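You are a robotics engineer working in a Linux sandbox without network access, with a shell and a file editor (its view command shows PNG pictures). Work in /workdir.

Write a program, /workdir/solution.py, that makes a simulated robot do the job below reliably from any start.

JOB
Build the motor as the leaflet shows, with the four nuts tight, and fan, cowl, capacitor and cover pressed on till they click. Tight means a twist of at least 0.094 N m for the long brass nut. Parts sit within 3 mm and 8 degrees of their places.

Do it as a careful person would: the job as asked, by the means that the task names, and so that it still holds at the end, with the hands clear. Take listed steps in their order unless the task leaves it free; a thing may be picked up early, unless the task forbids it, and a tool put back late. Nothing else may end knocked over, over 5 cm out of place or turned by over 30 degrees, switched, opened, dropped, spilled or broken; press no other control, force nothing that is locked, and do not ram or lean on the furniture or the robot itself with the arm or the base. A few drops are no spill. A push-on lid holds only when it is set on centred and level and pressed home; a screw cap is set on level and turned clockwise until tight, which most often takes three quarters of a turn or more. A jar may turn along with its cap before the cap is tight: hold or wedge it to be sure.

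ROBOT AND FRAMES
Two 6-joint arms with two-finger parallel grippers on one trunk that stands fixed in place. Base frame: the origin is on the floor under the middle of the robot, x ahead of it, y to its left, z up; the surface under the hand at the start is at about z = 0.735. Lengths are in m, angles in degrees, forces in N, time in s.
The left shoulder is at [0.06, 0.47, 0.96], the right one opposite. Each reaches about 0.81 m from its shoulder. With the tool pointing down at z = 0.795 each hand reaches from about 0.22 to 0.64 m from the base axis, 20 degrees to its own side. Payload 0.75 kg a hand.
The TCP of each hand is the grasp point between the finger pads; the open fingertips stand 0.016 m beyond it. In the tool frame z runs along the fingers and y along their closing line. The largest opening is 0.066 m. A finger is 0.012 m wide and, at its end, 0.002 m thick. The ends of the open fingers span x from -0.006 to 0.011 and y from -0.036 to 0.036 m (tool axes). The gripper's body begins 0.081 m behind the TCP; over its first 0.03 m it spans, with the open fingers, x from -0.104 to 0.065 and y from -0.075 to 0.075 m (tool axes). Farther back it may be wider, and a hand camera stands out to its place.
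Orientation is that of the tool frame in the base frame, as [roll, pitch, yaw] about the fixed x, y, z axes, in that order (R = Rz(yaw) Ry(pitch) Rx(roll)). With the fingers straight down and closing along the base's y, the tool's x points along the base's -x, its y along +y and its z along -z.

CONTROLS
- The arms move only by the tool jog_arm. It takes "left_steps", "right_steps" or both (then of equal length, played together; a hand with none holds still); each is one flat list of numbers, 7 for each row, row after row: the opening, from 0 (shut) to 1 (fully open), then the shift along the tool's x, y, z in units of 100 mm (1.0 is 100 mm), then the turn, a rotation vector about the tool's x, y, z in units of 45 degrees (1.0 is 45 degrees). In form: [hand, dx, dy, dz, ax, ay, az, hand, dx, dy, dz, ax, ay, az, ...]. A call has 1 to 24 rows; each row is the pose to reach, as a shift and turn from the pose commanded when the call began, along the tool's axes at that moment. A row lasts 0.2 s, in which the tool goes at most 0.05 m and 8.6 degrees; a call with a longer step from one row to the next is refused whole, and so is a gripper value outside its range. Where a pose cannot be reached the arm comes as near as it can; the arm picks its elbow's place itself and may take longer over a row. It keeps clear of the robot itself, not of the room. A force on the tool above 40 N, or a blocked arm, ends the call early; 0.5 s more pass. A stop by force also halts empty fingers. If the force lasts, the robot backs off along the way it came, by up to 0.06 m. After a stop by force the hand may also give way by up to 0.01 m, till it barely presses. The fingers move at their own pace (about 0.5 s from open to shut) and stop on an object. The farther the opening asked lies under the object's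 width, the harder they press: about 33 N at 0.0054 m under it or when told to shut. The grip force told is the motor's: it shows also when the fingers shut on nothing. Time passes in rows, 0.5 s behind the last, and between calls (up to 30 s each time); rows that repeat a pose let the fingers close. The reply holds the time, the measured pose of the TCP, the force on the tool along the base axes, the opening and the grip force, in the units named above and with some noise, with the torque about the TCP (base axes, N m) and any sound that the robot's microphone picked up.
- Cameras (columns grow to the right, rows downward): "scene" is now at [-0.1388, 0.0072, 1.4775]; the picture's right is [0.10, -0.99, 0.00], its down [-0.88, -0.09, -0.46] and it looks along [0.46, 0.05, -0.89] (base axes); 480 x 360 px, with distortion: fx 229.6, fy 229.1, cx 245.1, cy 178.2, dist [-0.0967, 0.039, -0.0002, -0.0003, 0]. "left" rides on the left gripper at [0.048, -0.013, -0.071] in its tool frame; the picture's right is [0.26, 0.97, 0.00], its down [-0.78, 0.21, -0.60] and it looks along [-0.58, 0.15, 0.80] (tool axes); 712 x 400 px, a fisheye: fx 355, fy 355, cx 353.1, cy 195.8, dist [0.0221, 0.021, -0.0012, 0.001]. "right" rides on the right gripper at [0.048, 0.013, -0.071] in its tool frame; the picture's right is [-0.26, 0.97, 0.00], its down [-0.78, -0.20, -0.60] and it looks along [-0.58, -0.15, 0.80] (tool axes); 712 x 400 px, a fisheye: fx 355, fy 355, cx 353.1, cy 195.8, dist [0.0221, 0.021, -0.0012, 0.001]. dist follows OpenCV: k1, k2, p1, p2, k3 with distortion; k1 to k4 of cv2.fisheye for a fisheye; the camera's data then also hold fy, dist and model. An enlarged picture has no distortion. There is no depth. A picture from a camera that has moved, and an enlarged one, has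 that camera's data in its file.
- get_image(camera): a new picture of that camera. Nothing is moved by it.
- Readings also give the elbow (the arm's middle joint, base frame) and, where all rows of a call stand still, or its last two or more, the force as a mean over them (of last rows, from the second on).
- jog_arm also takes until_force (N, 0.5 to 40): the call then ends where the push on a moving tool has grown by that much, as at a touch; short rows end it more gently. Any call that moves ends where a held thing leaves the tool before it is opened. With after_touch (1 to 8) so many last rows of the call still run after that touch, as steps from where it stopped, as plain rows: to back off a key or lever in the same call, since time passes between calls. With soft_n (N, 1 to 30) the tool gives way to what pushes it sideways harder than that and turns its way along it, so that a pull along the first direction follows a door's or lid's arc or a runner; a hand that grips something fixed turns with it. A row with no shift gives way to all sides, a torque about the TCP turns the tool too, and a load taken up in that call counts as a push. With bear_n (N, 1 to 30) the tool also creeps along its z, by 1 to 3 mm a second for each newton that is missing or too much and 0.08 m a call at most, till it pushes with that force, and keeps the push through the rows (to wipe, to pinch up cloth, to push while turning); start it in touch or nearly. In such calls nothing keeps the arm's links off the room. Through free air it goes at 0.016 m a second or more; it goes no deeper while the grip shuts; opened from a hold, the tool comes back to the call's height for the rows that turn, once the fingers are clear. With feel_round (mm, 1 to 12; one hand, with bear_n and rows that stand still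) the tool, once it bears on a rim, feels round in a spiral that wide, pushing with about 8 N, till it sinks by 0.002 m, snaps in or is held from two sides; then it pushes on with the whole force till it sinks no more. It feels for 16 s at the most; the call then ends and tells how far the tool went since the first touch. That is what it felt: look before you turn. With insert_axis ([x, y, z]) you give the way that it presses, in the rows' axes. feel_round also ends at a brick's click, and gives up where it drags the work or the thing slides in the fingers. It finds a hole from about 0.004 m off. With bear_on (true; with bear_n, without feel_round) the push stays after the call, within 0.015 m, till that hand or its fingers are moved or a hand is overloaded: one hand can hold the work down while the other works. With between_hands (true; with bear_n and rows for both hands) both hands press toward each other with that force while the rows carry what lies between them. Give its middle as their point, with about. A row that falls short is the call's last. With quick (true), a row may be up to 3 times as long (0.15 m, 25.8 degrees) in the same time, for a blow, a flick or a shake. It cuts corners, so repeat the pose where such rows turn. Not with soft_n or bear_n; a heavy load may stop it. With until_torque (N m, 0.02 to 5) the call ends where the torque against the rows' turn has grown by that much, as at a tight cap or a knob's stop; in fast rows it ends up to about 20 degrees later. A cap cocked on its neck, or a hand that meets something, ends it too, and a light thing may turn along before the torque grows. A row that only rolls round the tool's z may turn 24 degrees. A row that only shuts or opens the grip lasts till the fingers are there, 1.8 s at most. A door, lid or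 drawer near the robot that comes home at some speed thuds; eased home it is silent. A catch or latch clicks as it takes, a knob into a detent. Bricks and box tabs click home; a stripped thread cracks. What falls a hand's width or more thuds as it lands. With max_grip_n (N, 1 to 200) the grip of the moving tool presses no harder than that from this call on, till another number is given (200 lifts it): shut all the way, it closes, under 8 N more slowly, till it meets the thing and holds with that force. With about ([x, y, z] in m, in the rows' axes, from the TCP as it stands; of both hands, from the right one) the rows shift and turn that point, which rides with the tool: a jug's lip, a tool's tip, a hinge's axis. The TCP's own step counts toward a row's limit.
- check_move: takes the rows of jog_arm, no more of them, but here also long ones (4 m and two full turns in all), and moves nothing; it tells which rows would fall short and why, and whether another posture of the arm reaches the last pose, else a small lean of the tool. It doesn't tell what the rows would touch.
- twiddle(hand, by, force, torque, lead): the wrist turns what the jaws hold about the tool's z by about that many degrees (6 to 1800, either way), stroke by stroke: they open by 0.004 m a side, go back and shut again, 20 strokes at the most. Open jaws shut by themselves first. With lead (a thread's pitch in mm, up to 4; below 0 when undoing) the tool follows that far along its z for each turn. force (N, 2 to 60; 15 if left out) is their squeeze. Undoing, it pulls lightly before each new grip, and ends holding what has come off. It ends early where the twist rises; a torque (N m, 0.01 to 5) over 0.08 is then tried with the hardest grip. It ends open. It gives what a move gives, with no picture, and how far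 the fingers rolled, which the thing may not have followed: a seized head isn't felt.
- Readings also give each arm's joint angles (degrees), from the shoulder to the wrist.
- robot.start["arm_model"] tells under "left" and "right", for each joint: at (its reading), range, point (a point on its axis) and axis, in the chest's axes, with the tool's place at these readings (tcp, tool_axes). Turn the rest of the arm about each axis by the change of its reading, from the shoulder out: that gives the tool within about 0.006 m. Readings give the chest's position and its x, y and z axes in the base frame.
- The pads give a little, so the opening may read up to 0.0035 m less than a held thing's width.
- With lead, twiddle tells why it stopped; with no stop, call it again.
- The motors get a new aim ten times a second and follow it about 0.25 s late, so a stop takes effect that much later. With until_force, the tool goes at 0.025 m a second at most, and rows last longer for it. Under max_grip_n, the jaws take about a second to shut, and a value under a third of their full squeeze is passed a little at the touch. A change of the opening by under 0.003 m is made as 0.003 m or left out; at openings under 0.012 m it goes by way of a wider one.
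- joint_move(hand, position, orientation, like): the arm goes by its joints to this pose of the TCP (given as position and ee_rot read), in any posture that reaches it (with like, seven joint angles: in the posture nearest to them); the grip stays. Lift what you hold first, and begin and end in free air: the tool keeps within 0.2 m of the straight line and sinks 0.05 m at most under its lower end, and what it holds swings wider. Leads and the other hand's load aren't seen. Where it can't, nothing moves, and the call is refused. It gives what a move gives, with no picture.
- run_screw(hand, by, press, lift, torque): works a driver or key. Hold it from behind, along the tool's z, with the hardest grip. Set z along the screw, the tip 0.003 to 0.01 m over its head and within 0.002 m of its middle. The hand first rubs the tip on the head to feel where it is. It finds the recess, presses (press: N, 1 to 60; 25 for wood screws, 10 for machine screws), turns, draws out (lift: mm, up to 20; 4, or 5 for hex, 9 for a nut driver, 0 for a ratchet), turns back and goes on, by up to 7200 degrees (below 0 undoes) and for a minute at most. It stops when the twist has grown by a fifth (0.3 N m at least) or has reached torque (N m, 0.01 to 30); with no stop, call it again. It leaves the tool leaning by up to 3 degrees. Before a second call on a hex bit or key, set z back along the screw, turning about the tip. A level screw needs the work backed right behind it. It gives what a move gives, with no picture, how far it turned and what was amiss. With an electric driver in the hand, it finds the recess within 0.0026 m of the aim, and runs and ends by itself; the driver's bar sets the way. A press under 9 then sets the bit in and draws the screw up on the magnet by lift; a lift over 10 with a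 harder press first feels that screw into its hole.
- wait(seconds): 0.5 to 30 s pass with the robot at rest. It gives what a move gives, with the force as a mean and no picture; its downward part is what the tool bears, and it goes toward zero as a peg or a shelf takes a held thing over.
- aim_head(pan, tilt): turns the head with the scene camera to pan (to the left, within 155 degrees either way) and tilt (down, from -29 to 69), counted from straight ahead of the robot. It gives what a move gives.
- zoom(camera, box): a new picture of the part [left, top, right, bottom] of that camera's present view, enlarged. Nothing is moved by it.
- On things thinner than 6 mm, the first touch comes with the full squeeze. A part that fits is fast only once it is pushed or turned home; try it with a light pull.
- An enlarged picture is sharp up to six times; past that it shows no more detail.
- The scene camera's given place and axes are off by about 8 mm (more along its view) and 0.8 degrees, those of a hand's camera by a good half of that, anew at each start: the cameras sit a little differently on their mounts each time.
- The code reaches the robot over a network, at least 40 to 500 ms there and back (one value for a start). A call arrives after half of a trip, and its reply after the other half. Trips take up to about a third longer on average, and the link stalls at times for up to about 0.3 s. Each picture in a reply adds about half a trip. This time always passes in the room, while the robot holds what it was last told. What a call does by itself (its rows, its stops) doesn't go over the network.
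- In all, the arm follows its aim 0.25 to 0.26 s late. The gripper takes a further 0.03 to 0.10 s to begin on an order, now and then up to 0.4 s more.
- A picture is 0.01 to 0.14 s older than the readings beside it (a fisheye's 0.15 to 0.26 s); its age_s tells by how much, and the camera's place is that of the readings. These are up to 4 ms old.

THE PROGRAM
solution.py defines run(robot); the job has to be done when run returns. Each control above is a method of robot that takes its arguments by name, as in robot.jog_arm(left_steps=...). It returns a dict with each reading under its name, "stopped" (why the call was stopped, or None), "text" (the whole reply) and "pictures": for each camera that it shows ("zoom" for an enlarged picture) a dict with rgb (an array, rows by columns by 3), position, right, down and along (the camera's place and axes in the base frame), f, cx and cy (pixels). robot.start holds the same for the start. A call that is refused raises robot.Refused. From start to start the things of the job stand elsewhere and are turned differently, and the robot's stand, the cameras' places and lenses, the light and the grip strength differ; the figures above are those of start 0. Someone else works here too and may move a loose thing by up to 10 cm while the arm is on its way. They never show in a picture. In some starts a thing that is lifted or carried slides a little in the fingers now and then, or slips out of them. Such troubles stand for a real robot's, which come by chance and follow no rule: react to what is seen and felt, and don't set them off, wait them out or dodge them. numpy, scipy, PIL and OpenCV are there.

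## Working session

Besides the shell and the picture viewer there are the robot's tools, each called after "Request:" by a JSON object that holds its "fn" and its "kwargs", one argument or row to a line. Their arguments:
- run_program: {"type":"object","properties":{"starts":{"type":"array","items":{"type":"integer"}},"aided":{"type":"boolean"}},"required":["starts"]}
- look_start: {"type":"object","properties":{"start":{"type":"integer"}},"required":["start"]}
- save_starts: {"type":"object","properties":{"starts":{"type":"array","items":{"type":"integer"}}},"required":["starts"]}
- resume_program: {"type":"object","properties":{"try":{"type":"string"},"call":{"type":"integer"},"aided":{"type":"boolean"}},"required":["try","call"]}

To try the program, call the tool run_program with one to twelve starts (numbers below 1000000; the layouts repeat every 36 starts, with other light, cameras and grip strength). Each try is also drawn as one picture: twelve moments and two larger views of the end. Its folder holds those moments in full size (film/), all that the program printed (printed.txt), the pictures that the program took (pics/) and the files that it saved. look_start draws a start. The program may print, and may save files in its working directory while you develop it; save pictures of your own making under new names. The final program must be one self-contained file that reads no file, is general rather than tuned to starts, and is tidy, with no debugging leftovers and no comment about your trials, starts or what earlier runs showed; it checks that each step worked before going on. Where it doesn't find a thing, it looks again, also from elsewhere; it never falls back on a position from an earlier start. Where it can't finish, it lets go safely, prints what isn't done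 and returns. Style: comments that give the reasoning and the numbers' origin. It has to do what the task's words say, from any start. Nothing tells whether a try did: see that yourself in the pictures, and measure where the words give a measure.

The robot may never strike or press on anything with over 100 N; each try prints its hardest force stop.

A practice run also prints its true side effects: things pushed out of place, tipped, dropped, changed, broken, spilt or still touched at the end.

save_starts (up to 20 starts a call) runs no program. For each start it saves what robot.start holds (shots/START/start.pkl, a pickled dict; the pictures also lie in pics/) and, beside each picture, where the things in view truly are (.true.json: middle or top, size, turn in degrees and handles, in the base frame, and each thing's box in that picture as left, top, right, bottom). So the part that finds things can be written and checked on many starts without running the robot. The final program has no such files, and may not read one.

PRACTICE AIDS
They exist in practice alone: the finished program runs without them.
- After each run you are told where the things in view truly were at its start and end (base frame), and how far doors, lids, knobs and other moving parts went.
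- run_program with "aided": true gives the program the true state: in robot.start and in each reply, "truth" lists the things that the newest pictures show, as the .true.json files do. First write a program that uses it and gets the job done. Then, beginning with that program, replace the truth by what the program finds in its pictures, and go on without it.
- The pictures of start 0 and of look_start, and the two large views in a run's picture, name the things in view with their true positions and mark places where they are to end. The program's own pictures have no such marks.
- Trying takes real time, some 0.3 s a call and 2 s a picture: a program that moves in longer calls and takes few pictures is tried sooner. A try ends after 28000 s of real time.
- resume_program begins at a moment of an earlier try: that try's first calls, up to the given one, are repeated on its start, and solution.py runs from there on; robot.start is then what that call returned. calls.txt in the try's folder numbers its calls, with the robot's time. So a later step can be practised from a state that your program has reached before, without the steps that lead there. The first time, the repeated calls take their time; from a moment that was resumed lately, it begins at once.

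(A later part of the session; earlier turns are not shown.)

```bash
cd /workdir; cat src/m1_geom.py src/m3_shapes.py
```

```text
import copy
import itertools
import re

import cv2
import numpy as np
from scipy.spatial.transform import Rotation

MM = 0.001
DEG = np.pi / 180
UP = np.array([0.0, 0.0, 1.0])


# ---------------------------------------------------------------- poses

def rot_x(a):
    c, s = np.cos(a), np.sin(a)
    return np.array([[1, 0, 0], [0, c, -s], [0, s, c]])


def rot_y(a):
    c, s = np.cos(a), np.sin(a)
    return np.array([[c, 0, s], [0, 1, 0], [-s, 0, c]])


def rot_z(a):
    c, s = np.cos(a), np.sin(a)
    return np.array([[c, -s, 0], [s, c, 0], [0, 0, 1]])


def rot(vector):
    return cv2.Rodrigues(np.asarray(vector, float))[0]


def rot_vector(R):
    return Rotation.from_matrix(R).as_rotvec()


def unit(v):
    v = np.asarray(v, float)
    return v / np.maximum(np.linalg.norm(v, axis=-1, keepdims=True), 1e-12)


def wrap(angle, period=2 * np.pi):
    return (angle + period / 2) % period - period / 2


def pose(p=(0, 0, 0), R=None):
    T = np.eye(4)
    T[:3, 3] = p
    if R is not None:
        T[:3, :3] = R
    return T


def inverse(T):
    return pose(-T[:3, :3].T @ T[:3, 3], T[:3, :3].T)


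def apply(T, points):
    return np.asarray(points, float) @ T[:3, :3].T + T[:3, 3]


def shifted(T, by):
    return pose(T[:3, 3] + by, T[:3, :3])


def nudged(T, step):
    """T shifted by step[:3] and turned about its own origin by step[3:], both in the outer axes."""
    return pose(T[:3, 3] + step[:3], rot(step[3:]) @ T[:3, :3])


def difference(A, B):
    """The step that nudges B into A."""
    return np.r_[A[:3, 3] - B[:3, 3], rot_vector(A[:3, :3] @ B[:3, :3].T)]


def blend(A, B, share):
    return nudged(A, share * difference(B, A))


def tilt_of(T):
    return np.arccos(np.clip(T[2, 2], -1, 1))


def yaw_of(T):
    return np.arctan2(T[1, 0] - T[0, 1], T[0, 0] + T[1, 1])


def tool_axes(heading, lean, over=False):
    """The tool leaning from straight down toward `heading`, its closing line level.

    With `over` it is rolled by half a turn, so that the hand camera looks from above.
    """
    return rot_z(heading) @ rot_y(np.pi - lean) @ rot_z(np.pi * over)


# ---------------------------------------------------------------- the arm's kinematics
# Lengths as robot.start["arm_model"] gives them. The upper arm has a sideways offset, hence CRANK.

UPPER_ARM, FOREARM, WRIST_TO_TCP, CRANK = 0.30585, 0.300, 0.1997, 11.227 * DEG
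SHOULDER = {"left": np.array([0.06, 0.47, 0.96]), "right": np.array([0.06, -0.47, 0.96])}


def forward(side, q):
    upper, fore = q[1] + CRANK, q[1] + q[2]
    wrist = SHOULDER[side] + rot_z(q[0]) @ [UPPER_ARM * np.sin(upper) + FOREARM * np.sin(fore), 0,
                                            UPPER_ARM * np.cos(upper) + FOREARM * np.cos(fore)]
    R = rot_z(q[0]) @ rot_y(fore) @ rot_z(q[3]) @ rot_y(q[4]) @ rot_z(q[5])
    return pose(wrist + WRIST_TO_TCP * R[:, 2], R)


def joints_for(side, T):
    """The elbow-up joint angles for a tool pose, or None where the arm is too short."""
    w = T[:3, 3] - WRIST_TO_TCP * T[:3, 2] - SHOULDER[side]
    c = (w @ w - UPPER_ARM ** 2 - FOREARM ** 2) / (2 * UPPER_ARM * FOREARM)
    if abs(c) >= 1:
        return None
    bend, waist = np.arccos(c), np.arctan2(w[1], w[0])
    upper = np.arctan2(np.hypot(w[0], w[1]), w[2]) - np.arctan2(FOREARM * np.sin(bend), UPPER_ARM + FOREARM * c)
    M = (rot_z(waist) @ rot_y(upper + bend)).T @ T[:3, :3]
    return np.array([waist, upper - CRANK, bend + CRANK, np.arctan2(M[1, 2], M[0, 2]),
                     np.arccos(np.clip(M[2, 2], -1, 1)), np.arctan2(M[2, 1], -M[2, 0])])


def jacobian(side, q):
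    T = forward(side, q)
    return np.column_stack([difference(forward(side, q + d), T) / 1e-5 for d in 1e-5 * np.eye(6)])
def fingers(width):
    """Both fingers in the tool frame, `width` (m) apart. Only the three sharp outlines of each are edges."""
    shape, h = Shape(), width / MM / 2
    for s in (1, -1):
        shape.line((8.5, s * h, 16), (-1.25, s * h, 16), 10)
        shape.line((-1.25, s * h, 16), (-15.7, s * (h + 3.95), -24), 20)
        shape.line((8.5, s * (h + 2.1), 16), (14.5, s * (h + 15.2), -14), 20)
    return shape


def hand_solids(width):
    """What of a hand can hide things: the rail, the housing beside it and the fingers."""
    shape, h = Shape().prism(rectangle(28, 75, 0), -111, -81).prism(rectangle(38, 24, 0, (-66, 0)), -135, -84), width / 2
    for s in (1, -1):
        # Each face as a normal and a point on it: inner, outer, the two flanks, tip, root.
        faces = [((0, -s, -0.099), (0, s * h, 16 * MM)), ((0, s, 0.437), (0, s * (h + 2.1 * MM), 16 * MM)),
                 ((1, 0, 0.2), (8.5 * MM, 0, 16 * MM)), ((-1, 0, 0.361), (-1.25 * MM, 0, 16 * MM)),
                 ((0, 0, 1), (0, 0, 16 * MM)), ((0, 0, -1), (0, 0, -60 * MM))]
        shape.hulls.append(np.array([[*unit(n), unit(n) @ p] for n, p in faces]))
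    return shape


ROD, ROD_TOP, FLANGE_TOP, SEAT_TOP = 28.0, 131.9, 41.65, 51.2
CUP, CUP_TOP, BOX, BOX_TOP = (0, 72.0), 27.85, (0, -69.85), 34.0


def motor_base():
    shape = Shape().rounded_block(50, 95, 0, 8.1, 2.25, count=20).tube(0, 28, 0, 34)
    shape.loop(rectangle(36.85, 36.85, FLANGE_TOP), 14).loop(rectangle(36.85, 36.85, 34), 10)
    shape.prism(rectangle(36.85, 36.85, 0), 34, FLANGE_TOP)
    for x, y, _ in rectangle(ROD, ROD, 0):
        shape.wall(2.9, FLANGE_TOP + 2, ROD_TOP - 2, (x, y), 14).ring(2, ROD_TOP, (x, y), 10)
        shape.tube(0, 2.9, FLANGE_TOP, ROD_TOP - 1, (x, y))
    for x, y, _ in rectangle(40.05, 84.6, 0):  # bolt heads
        shape.ring(3.75, 11.05, (x, y), 10)
    shape.ring(25.4, 46.75).ring(23.6, 46.75).tube(23.6, 25.4, FLANGE_TOP, 46.75)  # spigot
    shape.ring(16.3, SEAT_TOP).ring(13.1, SEAT_TOP).tube(13.1, 16.3, FLANGE_TOP, SEAT_TOP).ring(6.5, 41.75, count=20)
    shape.ring(15.85, CUP_TOP, CUP, 24).ring(13.8, CUP_TOP, CUP, 24).wall(15.85, 8.1, CUP_TOP, CUP, 5)
    shape.tube(13.8, 15.85, 8.1, CUP_TOP, CUP)
    shape.loop(rectangle(23.6, 17.55, BOX_TOP - 1.4, BOX), 10, 1.4)
    return shape.prism(rectangle(25, 18.95, 0, BOX), 8.1, BOX_TOP - 1.4)


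BASE = motor_base()


def hexagon(z):
    return [(7.45 * np.cos(a), 7.45 * np.sin(a), z) for a in np.radians(np.arange(0, 360, 60))]


def nut_shape():
    shape = Shape().prism(hexagon(0), 0, 18)
    for z in (0, 18):
        shape.loop(hexagon(z), 5).ring(3.35, z, count=18)
    for a, b in zip(hexagon(0), hexagon(18)):
        shape.line(a, b, 7)
    return shape


def rotor_shape():
    shape = Shape().ring(3.75, 127, count=20).ring(5, 125.8, count=20).wall(5, 88, 125, count=20).wall(5, 2, 32, count=12)
    shape.ring(6.9, 85.6, count=20).ring(8.4, 82, count=20).ring(14.25, 81.8).ring(14.4, 38.7).wall(15.4, 44, 77, count=16)
    return shape.tube(0, 5, 1, 125.8).tube(0, 14.25, 38.7, 81.8).tube(0, 15.4, 43.3, 77.3)


def shield_shape():
    shape = Shape().ring(5.9, 24, count=24).ring(25.6, 24).ring(26.6, 23.1).ring(29.9, 16).ring(29.9, 10.3)
    shape.wall(26.6, 16, 23, count=3).tube(5.9, 26.6, 3, 23.1).tube(5.9, 29.9, 10.3, 16).tube(5.9, 16.3, 0, 24)
    for x, y, _ in rectangle(ROD, ROD, 0):
        shape.ring(8, 16, (x, y), 20).ring(3.55, 16, (x, y), 14).ring(8, 10.3, (x, y), 20).tube(3.55, 8, 10.3, 16, (x, y))
    return shape


def fan_shape():
    shape = Shape().ring(25, 1.5, count=60).ring(9, 13.1, count=30).ring(8.05, 14.1, count=30).tube(0, 25, 0, 1.5).tube(0, 9, 0, 13.1)
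    for R in (rot_z(blade * 40 * DEG) for blade in range(9)):
        for side in (0.9, -0.9):
            shape.line(R @ [10, side, 12.4], R @ [24.8, side, 12.4], 5)
        shape.line(R @ [24.8, 0, 2], R @ [24.8, 0, 12.4], 3).prism(np.array(rectangle(7.9, 0.9, 0, (16.9, 0))) @ R.T, 0, 12.4)
    return shape


def cowl_shape():
    shape = Shape().ring(30, 0, count=60).wall(30, 0, 33, count=14).tube(27, 30, 0, 33).tube(0, 30, 31, 33)
    for r in (30, 27, 23.3, 21, 17.8, 15.5, 12.3, 10.1, 6.9):  # the grille
        shape.ring(r, 32.95, count=int(1.5 * r))
    return shape


def spring_shape():
    """A thin ring with three waves."""
    shape, a = Shape().tube(8.6, 12.7, 0.5, 1.5), np.arange(60) * 6 * DEG
    for r, wave in ((12.68, 0.47), (8.58, 0.40)):
        shape.edge(np.c_[r * np.cos(a), r * np.sin(a), 1 + wave * np.cos(3 * a)],
                    np.c_[-r * np.sin(a), r * np.cos(a), -3 * wave * np.sin(3 * a)], 0)
    return shape


# Colours as the logarithms of red and of blue over green, less those of the tray's wood (which takes out a
# camera's colour cast); then a tolerance, and the least share of a part's picture that has the colour.
GREY, TEAL, BLACK = (-0.135, 0.265, 0.05, 0.14), (-0.64, 0.19, 0.15, 0.2), (-0.16, 0.33, 0.08, 0.4)
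BRASS, GOLD, ORANGE = (0.22, -0.66, 0.2, 0.2), (0.05, -0.35, 0.1, 0.15), (0.5, -0.5, 0.15, 0.2)
BLUE_BAND = (-0.37, 0.82, 0.17, 0.04)


class Kind:
    """A kind of part, its frame at the middle of its foot.

    `fold`: its symmetry about z (0 if round). `grip`: the height of the fingertips when they hold it; if it is
    `flat`, that of their lower corners. `holds`: the ways to take it, each as the hand's heading (degrees, None
    for any), the width between the pads and how far ahead of the axis they touch. `squeeze`: the grip force.
    `weight`: in N, where it matters. `lies`: it can rest on its side.
    """

    def __init__(self, name, shape, colour, radius, height, grip, holds, fold=0, flat=False, squeeze=200, weight=0.0, lies=False):
        self.name, self.shape, self.colour, self.holds, self.fold = name, shape, colour, holds, fold
        self.flat, self.squeeze, self.weight, self.lies = flat, squeeze, weight, lies
        self.radius, self.height, self.grip = radius * MM, height * MM, grip * MM
        self.middle, self.size = np.array([0, 0, self.height / 2]), np.hypot(self.radius, self.height / 2)
        round_ = np.arange(0, 360, 22.5) * DEG
        self.hull = np.vstack([shape.edges[shape.edges[:, 6] == 0, :3], shape.outline((0, 0, 1))[0]]
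                              + [np.c_[x + r * np.cos(round_), y + r * np.sin(round_), np.full(16, z)]
                                 for x, y, _, r, low, high in shape.tubes for z in (low, high)])


SPRING = Kind("wave spring", spring_shape(), GOLD, 13, 2, -1.5, [(None, 25.4, 0)], fold=3, flat=True, squeeze=12)
BEARING = Kind("bearing", Shape().ring(12.75, 8, count=50).ring(11.05, 8, count=50).ring(7.07, 8).ring(5.85, 8, count=30)
               .ring(5.15, 7.25, count=30).ring(12.9, 0.6, count=50).wall(12.9, 1, 7.5, count=5).tube(5.15, 12.9, 0.6, 7.9),
               GREY, 13, 8, 4.8, [(None, 25.8, 0)], flat=True, squeeze=20)
STATOR = Kind("stator", Shape().ring(30, 72, count=70).ring(28, 72).ring(27, 71, count=60).ring(30, 0, count=70).ring(17.2, 56)
              .wall(30, 0, 72, count=24).tube(27, 30, 0, 71).tube(17.2, 27, 14, 56),
              TEAL, 30, 72, 62, [(None, 60, 0)], weight=4.3, lies=True)
ROTOR = Kind("rotor", rotor_shape(), GREY, 15.5, 127, 112, [(None, 10, 0)], weight=2.2, lies=True)
SHIELD = Kind("top end shield", shield_shape(), GREY, 47.6, 24, 18.5, [(None, 53.2, 0)], fold=4, flat=True)
WASHER = Kind("washer", Shape().ring(7.35, 2).ring(3.55, 2, count=30).ring(7.5, 0.2).tube(3.55, 7.4, 0.2, 2),
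              GREY, 7.5, 2, -1.5, [(None, 15, 0)], flat=True, squeeze=12)
NUT = Kind("nut", nut_shape(), BRASS, 7.5, 18, 11.5, [(0, 12.9, 0)], fold=6, lies=True)
SLINGER = Kind("slinger ring", Shape().ring(10, 5, count=50).ring(5.9, 5, count=30).ring(5.05, 4.3, count=30).ring(10, 0.1, count=50)
               .wall(10, 0, 5, count=3).tube(5.05, 10, 0.1, 5), ORANGE, 10, 5, 1.5, [(None, 20, 0)], flat=True, squeeze=12)
# Of nine blades none are opposite, so the fan is taken by one of them.
FAN = Kind("fan", fan_shape(), GREY, 25, 14, 4.5, [(180, 1.8, -23.5)], fold=9, flat=True)
COWL = Kind("cowl", cowl_shape(), TEAL, 30, 33, 24, [(None, 60, 0)], squeeze=20, lies=True)
CAPACITOR = Kind("capacitor", Shape().ring(10.95, 52.3).ring(12.5, 50.9).ring(12.5, 40).ring(12.5, 30.1).ring(12.5, 1.5)
                 .wall(12.5, 2, 50, count=20).tube(0, 12.5, 1.5, 50.9),
                 BLUE_BAND, 12.5, 52.3, 40, [(None, 25, 0)], squeeze=20, lies=True)
COVER = Kind("cover", Shape().rounded_block(24.9, 18.9, 6.4, 16.4, 1.2, count=14).loop(rectangle(21.3, 15.3, 0.3), 8)
             .prism(rectangle(21.3, 15.3, 0), 0.3, 6.4), BLACK, 31, 16.4, 9.5, [(0, 37.8, 0), (90, 49.8, 0)], fold=2, flat=True, squeeze=20)
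KIT = {STATOR: 1, COWL: 1, COVER: 1, SHIELD: 1, FAN: 1, ROTOR: 1, CAPACITOR: 1, NUT: 4, BEARING: 2, SLINGER: 1, SPRING: 1, WASHER: 4}


class Part:
    def __init__(self, kind, T):
        self.kind, self.pose, self.fitted = kind, T, False

    @property
    def middle(self):
        return apply(self.pose, self.kind.middle)


# The kit's tray, 12 mm thick, with its holders at fixed places about the motor (mm).
TRAY, TABLE, TABLE_FRONT = ((-175, -440), (155, 440)), -12 * MM, -230 * MM
NESTS = [(SPRING, (-125, 160, 8)), (BEARING, (-125, 220, 6)), (BEARING, (-125, 280, 6)), (SLINGER, (85, 280, 6))]
NESTS += [(WASHER, (-130, -150 - 48 * k, 8)) for k in range(4)]
ROTOR_STAND = (-26, 277)


def fixtures():
    shape = Shape().tube(5.4, 19, 0, 34.6, ROTOR_STAND)
    for kind, (x, y, z) in NESTS:
        if kind in (SPRING, WASHER):
            shape.prism(rectangle(kind.radius / MM + 6, 0.42 * kind.radius / MM, 0, (x, y)), 0, z)
        else:
            shape.tube(0, 6, 0, z, (x, y))
    for y in (435, -435):  # handles
        shape.prism(rectangle(72, 10, 0, (-10, y)), 0, 40)
    return shape


FIXTURES = fixtures()
# The tray's solid ends a little under its top, so that it hides nothing that lies on it.
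TRAY_SHAPE = Shape().loop(rectangle(165, 440, 0, (-10, 0)), 60).prism(rectangle(163, 438, 0, (-10, 0)), -12, -1.5)
```

```bash
cd /workdir; cat src/m2_vision.py
```

```text
# ---------------------------------------------------------------- models of solid things

class Shape:
    """A rigid thing: the edges that a camera sees on it, and the solids that hide edges and block hands.

    All sizes are given in mm. An edge with a radius is a rounded one or a cylinder's wall: it shows
    where the line of sight grazes it.
    """

    def __init__(self):
        self.edges = np.zeros((0, 7))  # point, tangent, signed radius
        self.tubes, self.hulls = [], []

    def edge(self, points, tangents, radius):
        for r in (radius, -radius) if radius else (0,):
            self.edges = np.vstack([self.edges, np.c_[points * MM, unit(tangents), np.full(len(points), r * MM)]])
        return self

    def line(self, a, b, count=10, radius=0):
        a, b = np.array(a, float), np.array(b, float)
        share = (np.arange(count)[:, None] + 0.75) / (count + 0.5)
        return self.edge(a + share * (b - a), np.tile(b - a, (count, 1)), radius)

    def loop(self, corners, count=10, radius=0):
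        for a, b in zip(corners, np.roll(corners, 1, axis=0)):
            self.line(a, b, count, radius)
        return self

    def ring(self, r, z, at=(0, 0), count=40, radius=0):
        a = (np.arange(count) + 0.3) * 2 * np.pi / count
        points = np.c_[at[0] + r * np.cos(a), at[1] + r * np.sin(a), np.full(count, z)]
        return self.edge(points, np.c_[-np.sin(a), np.cos(a), 0 * a], radius)

    def wall(self, r, low, high, at=(0, 0), count=10):
        return self.line((*at, low), (*at, high), count, r)

    def tube(self, inner, outer, low, high, at=(0, 0)):
        self.tubes.append(np.array([*at, inner, outer, low, high]) * MM)
        return self

    def prism(self, outline, low, high):
        """A convex solid on a counter-clockwise outline."""
        outline = np.array(outline, float)[:, :2] * MM
        along = np.roll(outline, -1, axis=0) - outline
        normal = unit(np.c_[along[:, 1], -along[:, 0]])
        self.hulls.append(np.vstack([np.c_[normal, 0 * normal[:, 0], (normal * outline).sum(1)],
                                     [0, 0, 1, high * MM], [0, 0, -1, -low * MM]]))
        return self

    def rounded_block(self, hx, hy, low, high, radius, at=(0, 0), count=16):
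        for z in (low + radius, high - radius):
            self.loop(rectangle(hx - radius, hy - radius, z, at), count, radius)
        self.prism(rectangle(hx - radius, hy - radius, 0, at), low, high)
        return self.prism(rectangle(hx, hy, 0, at), low + radius, high - radius)

    def add(self, other, T):
        """Take in another shape that stands upright at T."""
        R, p = T[:3, :3], T[:3, 3]
        self.edges = np.vstack([self.edges, np.c_[apply(T, other.edges[:, :3]), other.edges[:, 3:6] @ R.T, other.edges[:, 6]]])
        self.tubes += [np.r_[apply(T, [*tube[:2], 0])[:2], tube[2:4], tube[4:] + p[2]] for tube in other.tubes]
        self.hulls += [np.c_[hull[:, :3] @ R.T, hull[:, 3] + hull[:, :3] @ R.T @ p] for hull in other.hulls]
        return self

    def outline(self, eye):
        """The edges' points and tangents as seen from `eye`, both in the shape's own frame."""
        P, T, r = self.edges[:, :3], self.edges[:, 3:6], self.edges[:, 6:]
        out = eye - P
        out -= (out * T).sum(1, keepdims=True) * T
        far = np.maximum(np.linalg.norm(out, axis=1, keepdims=True), np.abs(r) + 1e-6)
        out /= far
        return P + r * r / far * out + r * np.sqrt(1 - (r / far) ** 2) * np.cross(T, out), T

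    def hides(self, P, eye, skin):
        """Which points lie behind the solids, each made thinner by `skin`."""
        D = eye - P
        D = np.where(np.abs(D) < 1e-9, 1e-9, D)
        flat = D[:, 0] ** 2 + D[:, 1] ** 2
        hidden = np.zeros(len(P), bool)
        for x, y, inner, outer, low, high in self.tubes:
            ox, oy = P[:, 0] - x, P[:, 1] - y
            mid = -(ox * D[:, 0] + oy * D[:, 1]) / flat
            miss = (ox * ox + oy * oy) / flat - mid * mid
            half = np.sqrt(np.maximum((outer - skin) ** 2 / flat - miss, 0))
            t0, t1 = (low + skin - P[:, 2]) / D[:, 2], (high - skin - P[:, 2]) / D[:, 2]
            enter = np.maximum(np.maximum(mid - half, np.minimum(t0, t1)), 0)
            leave = np.minimum(np.minimum(mid + half, np.maximum(t0, t1)), 1)
            bore = np.sqrt(np.maximum((inner + skin) ** 2 / flat - miss, 0)) * (inner > 0)
            hidden |= (enter < leave) & ~((mid - bore <= enter) & (leave <= mid + bore))
        for hull in self.hulls:
            speed = D @ hull[:, :3].T
            t = (hull[:, 3] - skin - P @ hull[:, :3].T) / np.where(np.abs(speed) < 1e-12, 1e-12, speed)
            enter = np.where(speed < 0, t, 0).max(1, initial=0)
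            hidden |= enter < np.where(speed >= 0, t, 1).min(1, initial=1)
        return hidden

    def distance(self, P, beyond=np.inf):
        """How far points lie outside the solids (a lower bound near the corners of prisms), up to `beyond`."""
        gap = np.full(len(P), beyond)
        if not len(P):
            return gap
        least, most = P.min(0), P.max(0)
        for x, y, inner, outer, low, high in self.tubes:
            if (least < np.array([x + outer, y + outer, high]) + beyond).all() and (most > np.array([x - outer, y - outer, low]) - beyond).all():
                r = np.hypot(P[:, 0] - x, P[:, 1] - y)
                dr = np.maximum(r - outer, inner - r) if inner else r - outer
                dz = np.maximum(low - P[:, 2], P[:, 2] - high)
                gap = np.minimum(gap, np.where((dr > 0) & (dz > 0), np.hypot(dr, dz), np.maximum(dr, dz)))
        for hull in self.hulls:
            if (np.minimum(hull[:, :3] * least, hull[:, :3] * most).sum(1) - hull[:, 3]).max() < beyond:
                gap = np.minimum(gap, (hull[:, :3] @ P.T - hull[:, 3:]).max(0))
        return gap


def rectangle(hx, hy, z, at=(0, 0)):
    return [(at[0] + sx * hx, at[1] + sy * hy, z) for sx, sy in ((1, 1), (-1, 1), (-1, -1), (1, -1))]


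# ---------------------------------------------------------------- pictures

class View:
    """A picture with its lens, the camera's pose as best known, and what is known to block the sight."""

    def __init__(self, picture, camera=None, blockers=()):
        self.rgb = picture["rgb"]
        self.focal = np.array([picture["f"], picture.get("fy", picture["f"])])
        self.centre = np.array([picture["cx"], picture["cy"]])
        self.model, self.dist = picture.get("model"), picture.get("dist")
        self.given = pose(picture["position"], Rotation.from_matrix(
            np.array([picture["right"], picture["down"], picture["along"]]).T).as_matrix())
        self.camera = self.given if camera is None else camera
        self.blockers = list(blockers)
        # The square root evens out the grain between dark and bright parts.
        self.tone = np.sqrt(self.rgb.astype(np.float32) + 4)
        self._smooth = {}

    def smooth(self, sigma):
        if sigma not in self._smooth:
            self._smooth[sigma] = cv2.GaussianBlur(self.tone, (0, 0), sigma)
        return self._smooth[sigma]

    def project(self, points):
        X = apply(inverse(self.camera), np.atleast_2d(points))
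        if self.model == "fisheye":
            r = np.maximum(np.hypot(X[:, 0], X[:, 1]), 1e-12)
            angle = np.arctan2(r, X[:, 2])
            xy = X[:, :2] * (angle * np.polyval([*self.dist[::-1], 1], angle ** 2) / r)[:, None]
        else:
            xy = X[:, :2] / np.maximum(X[:, 2:], 1e-4)
            if self.model:  # the head camera's tangential terms are under a tenth of a pixel
                xy = xy * np.polyval([self.dist[1], self.dist[0], 1], (xy ** 2).sum(1))[:, None]
        return xy * self.focal + self.centre

    def rays(self, pixels):
        xy = (np.atleast_2d(pixels) - self.centre) / self.focal
        seen = np.maximum(np.linalg.norm(xy, axis=1), 1e-12)
        r = seen
        if self.model:
            terms = [*self.dist[::-1], 1] if self.model == "fisheye" else [self.dist[1], self.dist[0], 1]
            for _ in range(8):
                r = seen / np.polyval(terms, r * r)
        angle = r if self.model == "fisheye" else np.arctan(r)
        return np.c_[xy * (np.sin(angle) / seen)[:, None], np.cos(angle)] @ self.camera[:3, :3].T

    def on_level(self, pixels, z):
        eye, rays = self.camera[:3, 3], self.rays(pixels)
        return eye + rays * ((z - eye[2]) / np.minimum(rays[:, 2], -1e-3))[:, None]

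    def pixels_per_metre(self, point):
        X = apply(inverse(self.camera), point)
        return self.focal[0] / (np.linalg.norm(X) if self.model == "fisheye" else max(X[2], 0.02))

    def contains(self, pixels, margin=3):
        height, width = self.rgb.shape[:2]
        return ((pixels >= margin) & (pixels <= [width - 1 - margin, height - 1 - margin])).all(-1)

    def blocked(self, points, skin=-1.0 * MM):
        hidden = np.zeros(len(points), bool)
        for shape, T in self.blockers:
            back = inverse(T)
            hidden |= shape.hides(apply(back, points), apply(back, self.camera[:3, 3]), skin)
        return hidden

    def outline(self, shape, T):
        """The visible edge points of a shape at T: in space, in the picture, and the normals there."""
        eye = apply(inverse(T), self.camera[:3, 3])
        P, tangent = shape.outline(eye)
        seen = ~shape.hides(P, eye, 0.1 * MM)
        P, tangent = apply(T, P[seen]), tangent[seen] @ T[:3, :3].T
        uv = self.project(P)
        seen = self.contains(uv) & ~self.blocked(P)
        P, uv = P[seen], uv[seen]
        along = unit(self.project(P + 1e-4 * tangent[seen]) - uv)
        return P, uv, np.c_[along[:, 1], -along[:, 0]]

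    def edges_near(self, uv, normal, reach):
        """For each point, the offset along its normal (pixels) and the strength of the likeliest edge."""
        steps = np.arange(-reach - 1.5, reach + 1.6, 0.5)
        across = np.c_[-normal[:, 1], normal[:, 0]]
        profile = sum(sample(self.smooth(0.9), (uv + k * across)[:, None] + steps[:, None] * normal[:, None])
                      for k in (-1.5, 0, 1.5)) / 3
        slope, steps = np.linalg.norm(profile[:, 2:] - profile[:, :-2], axis=2), steps[1:-1]
        middle = slope[:, 1:-1]
        merit = np.where((middle >= slope[:, :-2]) & (middle > slope[:, 2:]),
                         np.sqrt(middle) * np.exp(-(steps[1:-1] / reach) ** 2), 0)
        i, j = np.arange(len(uv)), merit.argmax(1) + 1
        a, b, c = slope[i, j - 1], slope[i, j], slope[i, j + 1]
        offset = steps[j] + 0.25 * np.clip((a - c) / np.minimum(a - 2 * b + c, -1e-6), -1, 1)
        return offset, b * (merit.max(1) > 0)

    def edge_fit(self, uv, normal, sigma):
        """0 to 1 for each point: is there an edge that runs the expected way?"""
        key = ("slopes", sigma)
        if key not in self._smooth:
            gx, gy = (cv2.Sobel(self.smooth(sigma), cv2.CV_32F, k, 1 - k, scale=sigma / 8) for k in (1, 0))
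            xx, xy, yy = (gx * gx).sum(2), (gx * gy).sum(2), (gy * gy).sum(2)
            # Doubled angle, as light-to-dark and dark-to-light count alike; 0.2 is a faint but real edge.
            self._smooth[key] = np.dstack([xx - yy, 2 * xy]) / (xx + yy + 0.2 ** 2)[..., None]
        doubled = np.stack([normal[..., 0] ** 2 - normal[..., 1] ** 2, 2 * normal[..., 0] * normal[..., 1]], -1)
        agree = (sample(self._smooth[key], uv, cv2.BORDER_CONSTANT) * doubled).sum(-1)
        return np.maximum(agree, 0) ** 2


def sample(image, pixels, border=cv2.BORDER_REPLICATE):
    """Bilinear samples at an array of pixel positions of two or three dimensions."""
    grid = np.asarray(pixels, np.float32)
    out = cv2.remap(image, grid if grid.ndim == 3 else grid[None], None, cv2.INTER_LINEAR, borderMode=border)
    return out if grid.ndim == 3 else out[0]


# ---------------------------------------------------------------- fitting models to pictures

def seek(view, shape, guesses, radius, grain, level=True):
    """Slide each guessed pose over the picture, `radius` metres at most; return the best pose and its score.

    The pose found keeps its height if `level`, else its distance from the camera.
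    """
    best = (guesses[0], 0.0)
    for T in guesses:
        P, uv, normal = view.outline(shape, T)
        if len(P) < 12:
            continue
        keep = slice(None, None, 1 + len(P) // 250)
        middle = P.mean(0)
        scale = view.pixels_per_metre(middle)
        step = float(np.clip(round(grain * scale), 1, 6))
        ticks = np.arange(-int(radius * scale / step), int(radius * scale / step) + 1) * step
        shifts = np.array([s for s in itertools.product(ticks, ticks) if np.hypot(*s) <= radius * scale])
        scores = np.concatenate([view.edge_fit(uv[keep] + part[:, None], normal[keep], step).mean(1)
                                 for part in np.array_split(shifts, 1 + len(shifts) // 4000)])
        if scores.max() > best[1]:
            pixel, eye = view.project(middle) + shifts[scores.argmax()], view.camera[:3, 3]
            there = (view.on_level(pixel, middle[2]) if level
                     else eye + view.rays(pixel) * np.linalg.norm(middle - eye))[0]
            best = (shifted(T, there - middle), scores.max())
    return best


def fit(items, T, spread, reaches, prior=None):
    """Refine a pose on the edges of (view, shape) pairs.

    `spread` gives the standard deviations of shift and turn about `prior` (or T); `reaches` how far
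    (metres) edges are sought in each round. Returns the pose and the share of edge points that agree.
    """
    prior = T if prior is None else prior
    stiff = np.diag(1 / np.square(spread))
    agree = 0.0
    for reach in reaches:
        rows, misses, trust, slack = [], [], [], []
        for view, shape in items:
            P, uv, normal = view.outline(shape, T)
            if len(P) < 6:
                continue
            scale = view.pixels_per_metre(P.mean(0))
            offset, strength = view.edges_near(uv, normal, max(reach * scale, 2.0))
            pull = np.column_stack([((view.project(P + d) - uv) * normal).sum(1) / 1e-4 for d in 1e-4 * np.eye(3)])
            rows.append(np.c_[pull, np.cross(P - T[:3, 3], pull)] / scale)
            misses.append(offset / scale)
            trust.append(np.clip((strength - 0.1) / 0.4, 0, 1))
            slack.append(np.full(len(P), max(reach / 3, 0.6 / scale)))
        if not rows:
            return T, 0.0
        J, miss, trust, slack = (np.concatenate(x) for x in (rows, misses, trust, slack))
        step = np.zeros(6)
        for _ in range(4):
            weight = trust / (1 + ((miss - J @ step) / slack) ** 2) ** 2
            # Neighbouring points share the model's errors: all together count as 40 points good to 0.15 mm.
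            weight = weight * min(1, 40 / max(weight.sum(), 1e-9)) / np.maximum(0.15 * MM, slack / 3) ** 2
            step = np.linalg.solve(J.T * weight @ J + stiff, J.T @ (weight * miss) - stiff @ difference(T, prior))
        T = nudged(T, step)
        agree = np.mean((np.abs(miss - J @ step) < 1.5 * slack) & (trust > 0.2))
    return T, agree
```

```bash
cd /workdir; cat src/m4_arm.py
```

```text
# ---------------------------------------------------------------- the arms
# All poses from here on are in the bench frame: origin on the motor's axis at the tray's top, axes
# along the motor base's edges.

class Trouble(Exception):
    """A step did not go as planned."""


class Link:
    """The robot, with its latest readings."""

    def __init__(self, robot):
        self.robot, self.readings = robot, robot.start
        self.clicked = False  # a push fit has been heard to go home, and not to come apart since

    def call(self, control, **arguments):
        try:
            reply = getattr(self.robot, control)(**arguments)
        except self.robot.Refused as refusal:
            raise Trouble(f"{control} was refused: {refusal}") from refusal
        if "left_position" in reply:
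            self.readings = reply
        heard = reply.get("heard", "")
        self.clicked = "pop" not in heard and (self.clicked or "snap" in heard or "click" in heard)
        odd = {k: v for k, v in reply.items() if k not in self.robot.start and k != "truth" and not any(w in k for w in ("allow a turn", "it has an f", "mean force", "taken", "stops so far"))}  # DEV
        if odd: print("   !", control, odd)  # DEV
        return reply

    def picture(self, camera, box=None):
        if box is None:
            return self.call("get_image", camera=camera)["pictures"][camera]
        return self.call("zoom", camera=camera, box=[int(round(x)) for x in box])["pictures"]["zoom"]


class Geometry:
    """Where a hand truly is for given joint readings.

    The readings are off by a constant for each joint; besides, the arm's foot and the fingers sit a
    little beside their nominal places. These 18 numbers are fitted to views of the motor base.
    """

    SPREAD = np.r_[[3 * DEG] * 6, [15 * MM] * 3, 0.6 * DEG, 0.6 * DEG, 2 * DEG, [1 * MM] * 3, [0.4 * DEG] * 3]

    def __init__(self, side, stand):
        self.side, self.stand, self.fixes = side, stand, []
        self._set(np.zeros(18))

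    def _set(self, numbers):
        self.numbers, shoulder = numbers, pose(SHOULDER[self.side])
        self.foot = self.stand @ nudged(shoulder, numbers[6:12]) @ inverse(shoulder)
        self.tip = nudged(np.eye(4), numbers[12:])

    def tool(self, q):
        return self.foot @ forward(self.side, q + self.numbers[:6]) @ self.tip

    def joints(self, T):
        q = joints_for(self.side, inverse(self.foot) @ T @ inverse(self.tip))
        return None if q is None else q - self.numbers[:6]

    def add_fix(self, q, T):
        """Refit with one more observation: the tool was at T when the joints read q."""
        self.fixes.append((q, T))
        weight = np.ones(len(self.fixes))

        def misses(numbers):
            self._set(numbers)
            # A fix is good to about 0.2 mm and 0.06 degrees.
            return np.array([difference(self.tool(a), b) for a, b in self.fixes]) / np.repeat([0.2 * MM, 0.06 * DEG], 3)

        numbers = self.numbers
        for round_ in range(4):
            now = misses(numbers)
            if round_ > 1 and len(self.fixes) > 3:
                weight = 1 / (1 + (now ** 2).mean(1) / 4)
            J = np.stack([(misses(numbers + d) - now) / 1e-6 for d in 1e-6 * np.eye(18)], -1) * weight[:, None, None]
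            J, now = J.reshape(-1, 18), (now * weight[:, None]).ravel()
            numbers = numbers - np.linalg.solve(J.T @ J + np.diag(self.SPREAD ** -2), J.T @ now + numbers / self.SPREAD ** 2)
        self._set(numbers)


class Arm:
    """One arm, moved in terms of its joints, because that is where its friction acts."""

    # A joint stays put until its command is this far ahead (half the dead band, measured by reversing it).
    PLAY = np.array([0.30, 0.72, 0.42, 0.08, 0.09, 0.22]) * DEG
    STIFFNESS = np.array([43, 140, 170, 60, 70, 10])  # N m per radian
    FIRMNESS = np.array([43, 270, 230, 90, 100, 13])
    RANGE = np.array([[-174, -103, 14, -174, 0, -174], [174, 69.9, 177, 174, 125, 174]]) * DEG
    JAWS = 0.066

    def __init__(self, link, side):
        self.link, self.side, self.geometry = link, side, None
        self.aim, self.way, self.opening = self.q, np.zeros(6), 1.0
        self.in_step = False  # whether `aim` is exactly what the robot was last told
        self.offset = np.zeros(3)  # what the last fine approach had to add to its command
        self.lens = View(link.robot.start["pictures"][side])
        self.given_eye = inverse(self.read) @ self.lens.given
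        self.eye = self.given_eye  # the camera's true pose in the tool frame
        self.load, self.plan = None, None  # the part in the fingers, and what is to be done with it
        self.held, self.gripped = None, 0.0  # its pose in the tool frame, and the jaws' width on it

    def reading(self, name):
        return self.link.readings[f"{self.side}_{name}"]

    @property
    def read(self):
        return pose(self.reading("position"), Rotation.from_euler("xyz", self.reading("ee_rot"), degrees=True).as_matrix())

    @property
    def q(self):
        return joints_for(self.side, self.read)

    @property
    def tool(self):
        return self.geometry.tool(self.q)

    @property
    def width(self):
        return self.reading("gripper_width")

    @property
    def borne(self):
        """The upward force on the tool."""
        return self.reading("contact_force")[2]

    def sag(self, q, weight=None):
        """The middle of each joint's dead band: how far gravity pulls it from its command (fitted to readings)."""
        weight = (self.load.kind.weight if self.load else 0) if weight is None else weight
        upper, fore = np.sin(q[1] + CRANK), np.sin(q[1] + q[2])
        J, R = jacobian(self.side, q), forward(self.side, q)[:3, :3]
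        hand, housing = (-np.cross(J[3:].T, R[:, k])[:, 2] for k in (2, 0))
        own = (np.array([0, 0.97 * upper + 0.52 * fore, 0.62 * fore, 0, 0, 0])
               + hand * [0, 0.07, 0.13, 0.31, 0.35, 0] + housing * [0, 0, 0, -0.12, 0, 0.53])
        return own * DEG - weight * J[2] / self.STIFFNESS

    def jump(self, q):
        """Go to joint angles by the robot's own move, after which the command is known exactly."""
        T = forward(self.side, q)
        self.link.call("joint_move", hand=self.side, position=T[:3, 3].tolist(), like=list(self.reading("joint angles")),
                       orientation=Rotation.from_matrix(T[:3, :3]).as_euler("xyz", degrees=True).tolist())
        self.aim, self.in_step = q, True

    def drive(self, aims, openings=None, **options):
        """Command the joints through `aims`, a row or more each."""
        path, jaws = [self.aim], [self.opening]
        for aim, opening in zip(np.clip(aims, *self.RANGE), openings or [self.opening] * len(aims)):
            step = difference(forward(self.side, aim), forward(self.side, path[-1]))
            parts = 1 + int(max(np.linalg.norm(step[:3]) / 0.046, np.linalg.norm(step[3:]) / (8.4 * DEG)))
            path += list(np.linspace(path[-1], aim, parts + 1)[1:])
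            jaws += [opening] * parts
        while len(path) > 1:
            back = inverse(forward(self.side, path[0]))
            steps = [difference(back @ forward(self.side, aim), np.eye(4)) for aim in path[1:25]]
            rows = [float(x) for opening, step in zip(jaws[1:], steps) for x in (opening, *step[:3] / 0.1, *step[3:] / (45 * DEG))]
            reply = self.link.call("jog_arm", **{self.side + "_steps": rows}, **options)
            stop = reply["stopped"]
            if not stop and "out of reach" in reply["text"]:
                self.in_step = False
                stop = "out of reach" if np.abs(self.q - path[len(steps)]).max() > 4 * DEG else None
            if stop:
                # The command is now the pose at the stop, from which the arm has sagged till friction held it.
                sag = self.sag(self.q)
                self.aim, self.way, self.in_step = self.q - sag + np.clip(sag, -self.PLAY, self.PLAY), np.zeros(6), False
                if "left the tool" not in stop:
                    raise Trouble(f"the {self.side} arm was stopped: {stop}")
                # This is also said of a part that only slid, or that settles after it was let go: the jaws will tell.
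                row = min([int(number) for number in re.findall(r"row (\d+)", stop)] + [len(steps)])
                return self.drive(path[row:], jaws[row:], **options)
            path, jaws = path[len(steps):], jaws[len(steps):]
            self.aim, self.opening = path[0], jaws[0]
            if self.load and self.width < 0.6 * self.gripped - 0.4 * MM:
                self.lose_load()

    def lose_load(self):
        part, self.load = self.load, None
        part.pose = pose((self.tool @ self.held)[:3, 3] * [1, 1, 0])
        raise Trouble(f"the {part.kind.name} has slipped out of the fingers")

    def aims_for(self, path, before=None):
        """Commands that lead each joint by its play in the direction that it is to go."""
        aims, before = [], self.q if before is None else before
        for q in path:
            self.way = np.where(np.abs(q - before) > 0.008 * DEG, np.sign(q - before), self.way)
            aims.append(q - self.sag(q) + self.PLAY * self.way)
            before = q
        return aims

    def follow(self, path, hold=0):
        """Move along a list of joint angles."""
        aims = self.aims_for(path)
        self.drive(aims + aims[-1:] * hold)

    def posture(self, T):
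        """Joint angles for T; a pose just beyond the arm's reach is drawn in a little."""
        inward = unit(apply(self.geometry.foot, SHOULDER[self.side]) - apply(T, [0, 0, -WRIST_TO_TCP]))
        for nearer in np.arange(0, 13, 2) * MM:
            q = self.geometry.joints(shifted(T, nearer * inward))
            if q is not None and q[2] > 19 * DEG:
                return q
        raise Trouble(f"out of the {self.side} arm's reach")

    def swing(self, q, hold=0):
        """Go to joint angles `q`, slowly at both ends, so that the arm neither flings its load nor overshoots."""
        start = self.q
        poses = [forward(self.side, a) for a in np.linspace(start, q, 6)]
        steps = np.array([difference(a, b) for a, b in zip(poses[1:], poses)])
        rows = 2 + int(1.3 * max(np.linalg.norm(steps[:, :3], axis=1).sum() / 0.046,
                                 np.linalg.norm(steps[:, 3:], axis=1).sum() / (8.2 * DEG)))
        self.follow([start + (q - start) * share for share in eased(rows)], hold)

    def glide(self, T, step=15 * MM, hold=0):
        """Go to T along a straight line, in rows of about `step` metres."""
        start = self.tool
        way = difference(T, start)
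        rows = 1 + int(max(np.linalg.norm(way[:3]) / step, np.linalg.norm(way[3:]) / (5 * DEG)))
        self.follow([self.posture(blend(start, T, share)) for share in eased(rows)], hold)

    def run_along(self, T, way, stations):
        """Pass through T shifted by each of `stations` (mm) along `way`; the first is where the hand is meant to be now."""
        path = [self.posture(shifted(T, self.offset + station * MM * way)) for station in stations]
        # A joint that hardly moves gets little lead, or it would be pulled along.
        self.way = np.tanh((path[-1] - path[0]) / abs(stations[-1] - stations[0]) / (0.006 * DEG))
        self.drive([q - self.sag(q) + self.PLAY * self.way for q in path[1:]])

    def close_in(self, T, point, way=UP, within=0.6 * MM, depth_counts=0.0):
        """Bring `point` (tool frame) to where it is with the tool at T, coming from the direction `way`.

        Small corrections from rest drown in the joints' friction. So the hand comes on a slight slant that keeps
        every big joint going one way, learns its offset on the first half, and starts over if it ends too far off.
        """
        target = apply(T, point)
        aside = np.cross(UP, unit((target - apply(self.geometry.foot, SHOULDER[self.side])) * [1, 1, 0]))
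        across = unit(np.cross(aside, way))
        slants = [way + 0.11 * (aside * (1 if (apply(self.tool, point) - target) @ aside > 0 else -1) + k * across) for k in (0, 1, -1)]
        end, starts = self.posture(T), [self.posture(shifted(T, 12 * MM * slant)) for slant in slants]
        slant = slants[np.argmax([min(2 * abs(q - end)[1], abs(q - end)[2], 0.9 * DEG) for q in starts])]
        self.offset = np.zeros(3)
        for attempt in range(4):
            self.glide(shifted(T, self.offset + 26 * MM * slant), 10 * MM)
            self.run_along(T, slant, (26, 22.5, 19.5, 17, 15, 14))
            first = apply(self.tool, point) - target - 14 * MM * slant
            if attempt == 0:
                self.offset -= 0.6 * first
            self.run_along(T, slant, (14, 11, 8.5, 6, 4, 2.3, 1, 0))
            miss = apply(self.tool, point) - target
            self.link.robot.note("close_in", first=first, miss=miss, axes=np.array([aside, across, way]), slant=slant, q=self.q, side=self.side, attempt=attempt, offset=self.offset.copy())  # DEV
            if miss @ way > 7 * MM:
                self.glide(shifted(T, 26 * MM * slant), 10 * MM)
                raise Trouble(f"something is in the {self.side} hand's way")
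            if np.linalg.norm(miss - (1 - depth_counts) * (miss @ way) * way) < within * (1 + attempt / 3):
                return
            self.offset -= 0.5 * miss

    def bear(self, point, force):
        """Command the joints so far past their angles that `point` (tool frame) presses down with `force` newtons."""
        q = self.q
        J, lever = jacobian(self.side, q), forward(self.side, q)[:3, :3] @ point
        torque = -force * (J[2] + np.cross(J[3:].T, lever)[:, 2])
        self.way = np.clip(torque / self.FIRMNESS / self.PLAY, -1, 1)
        aim = q - self.sag(q, 0) + torque / self.FIRMNESS + self.PLAY * self.way
        self.drive(list(np.linspace(self.aim, aim, 4)[1:]) + [aim])

    def set_jaws(self, width, **options):
        self.drive([self.aim], [float(np.clip(width / self.JAWS, 0, 1))], **options)

    def look(self, at=None, size=0.05):
        """A picture from the hand camera: all of it, or an enlarged square of `size` metres about a point."""
        box = None
        if at is not None:
            lens, (height, width) = self.lens, self.lens.rgb.shape[:2]
            lens.camera = self.tool @ self.eye
            half = float(np.clip(size * lens.pixels_per_metre(at) / 2, width / 12, height / 2 - 1))
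            middle = np.clip(lens.project(at)[0], half, [width - half, height - half])
            box = [*(middle - half), *(middle + half)]
        view = View(self.link.picture(self.side, box))
        view.q = joints_for(self.side, view.given @ inverse(self.given_eye))
        view.tool = self.geometry.tool(view.q)
        view.camera = view.tool @ self.eye
        view.blockers = [(hand_solids(self.width), view.tool)]
        return view

    def find_fingers(self):
        """Measure how the camera sits on the hand, from the fingers' outlines at two openings; returns whether they showed."""
        self.link.call("wait", seconds=0.5)
        items = []
        for width in (self.JAWS, 0.6 * self.JAWS):
            self.set_jaws(width)
            self.link.call("wait", seconds=0.5)
            view = View(self.link.picture(self.side, [180, 40, 530, 390]))
            view.camera = self.given_eye = inverse(self.read) @ view.given
            items.append((view, fingers(self.width)))
        self.set_jaws(self.JAWS)
        for view, _ in items:
            view.camera = self.given_eye
        guesses = [pose(self.given_eye[:3, 2] * depth * MM) for depth in range(-12, 13, 2)]
        T, _ = seek(*items[0], guesses, 12 * MM, 0.5 * MM, level=False)
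        T, agree = fit(items, T, np.repeat([10 * MM, 0.4 * DEG], 3), np.array([2, 1.5, 1, 0.6, 0.4, 0.4]) * MM, np.eye(4))
        self.eye = inverse(T) @ self.given_eye
        return agree > 0.7


def eased(rows):
    """Shares of a way for each of so many rows: a slow start and a slow end."""
    t = np.arange(1, rows + 1) / rows
    return t - 0.3 * np.sin(2 * np.pi * t) / (2 * np.pi) - 0.25 * np.sin(4 * np.pi * t) / (4 * np.pi)
```

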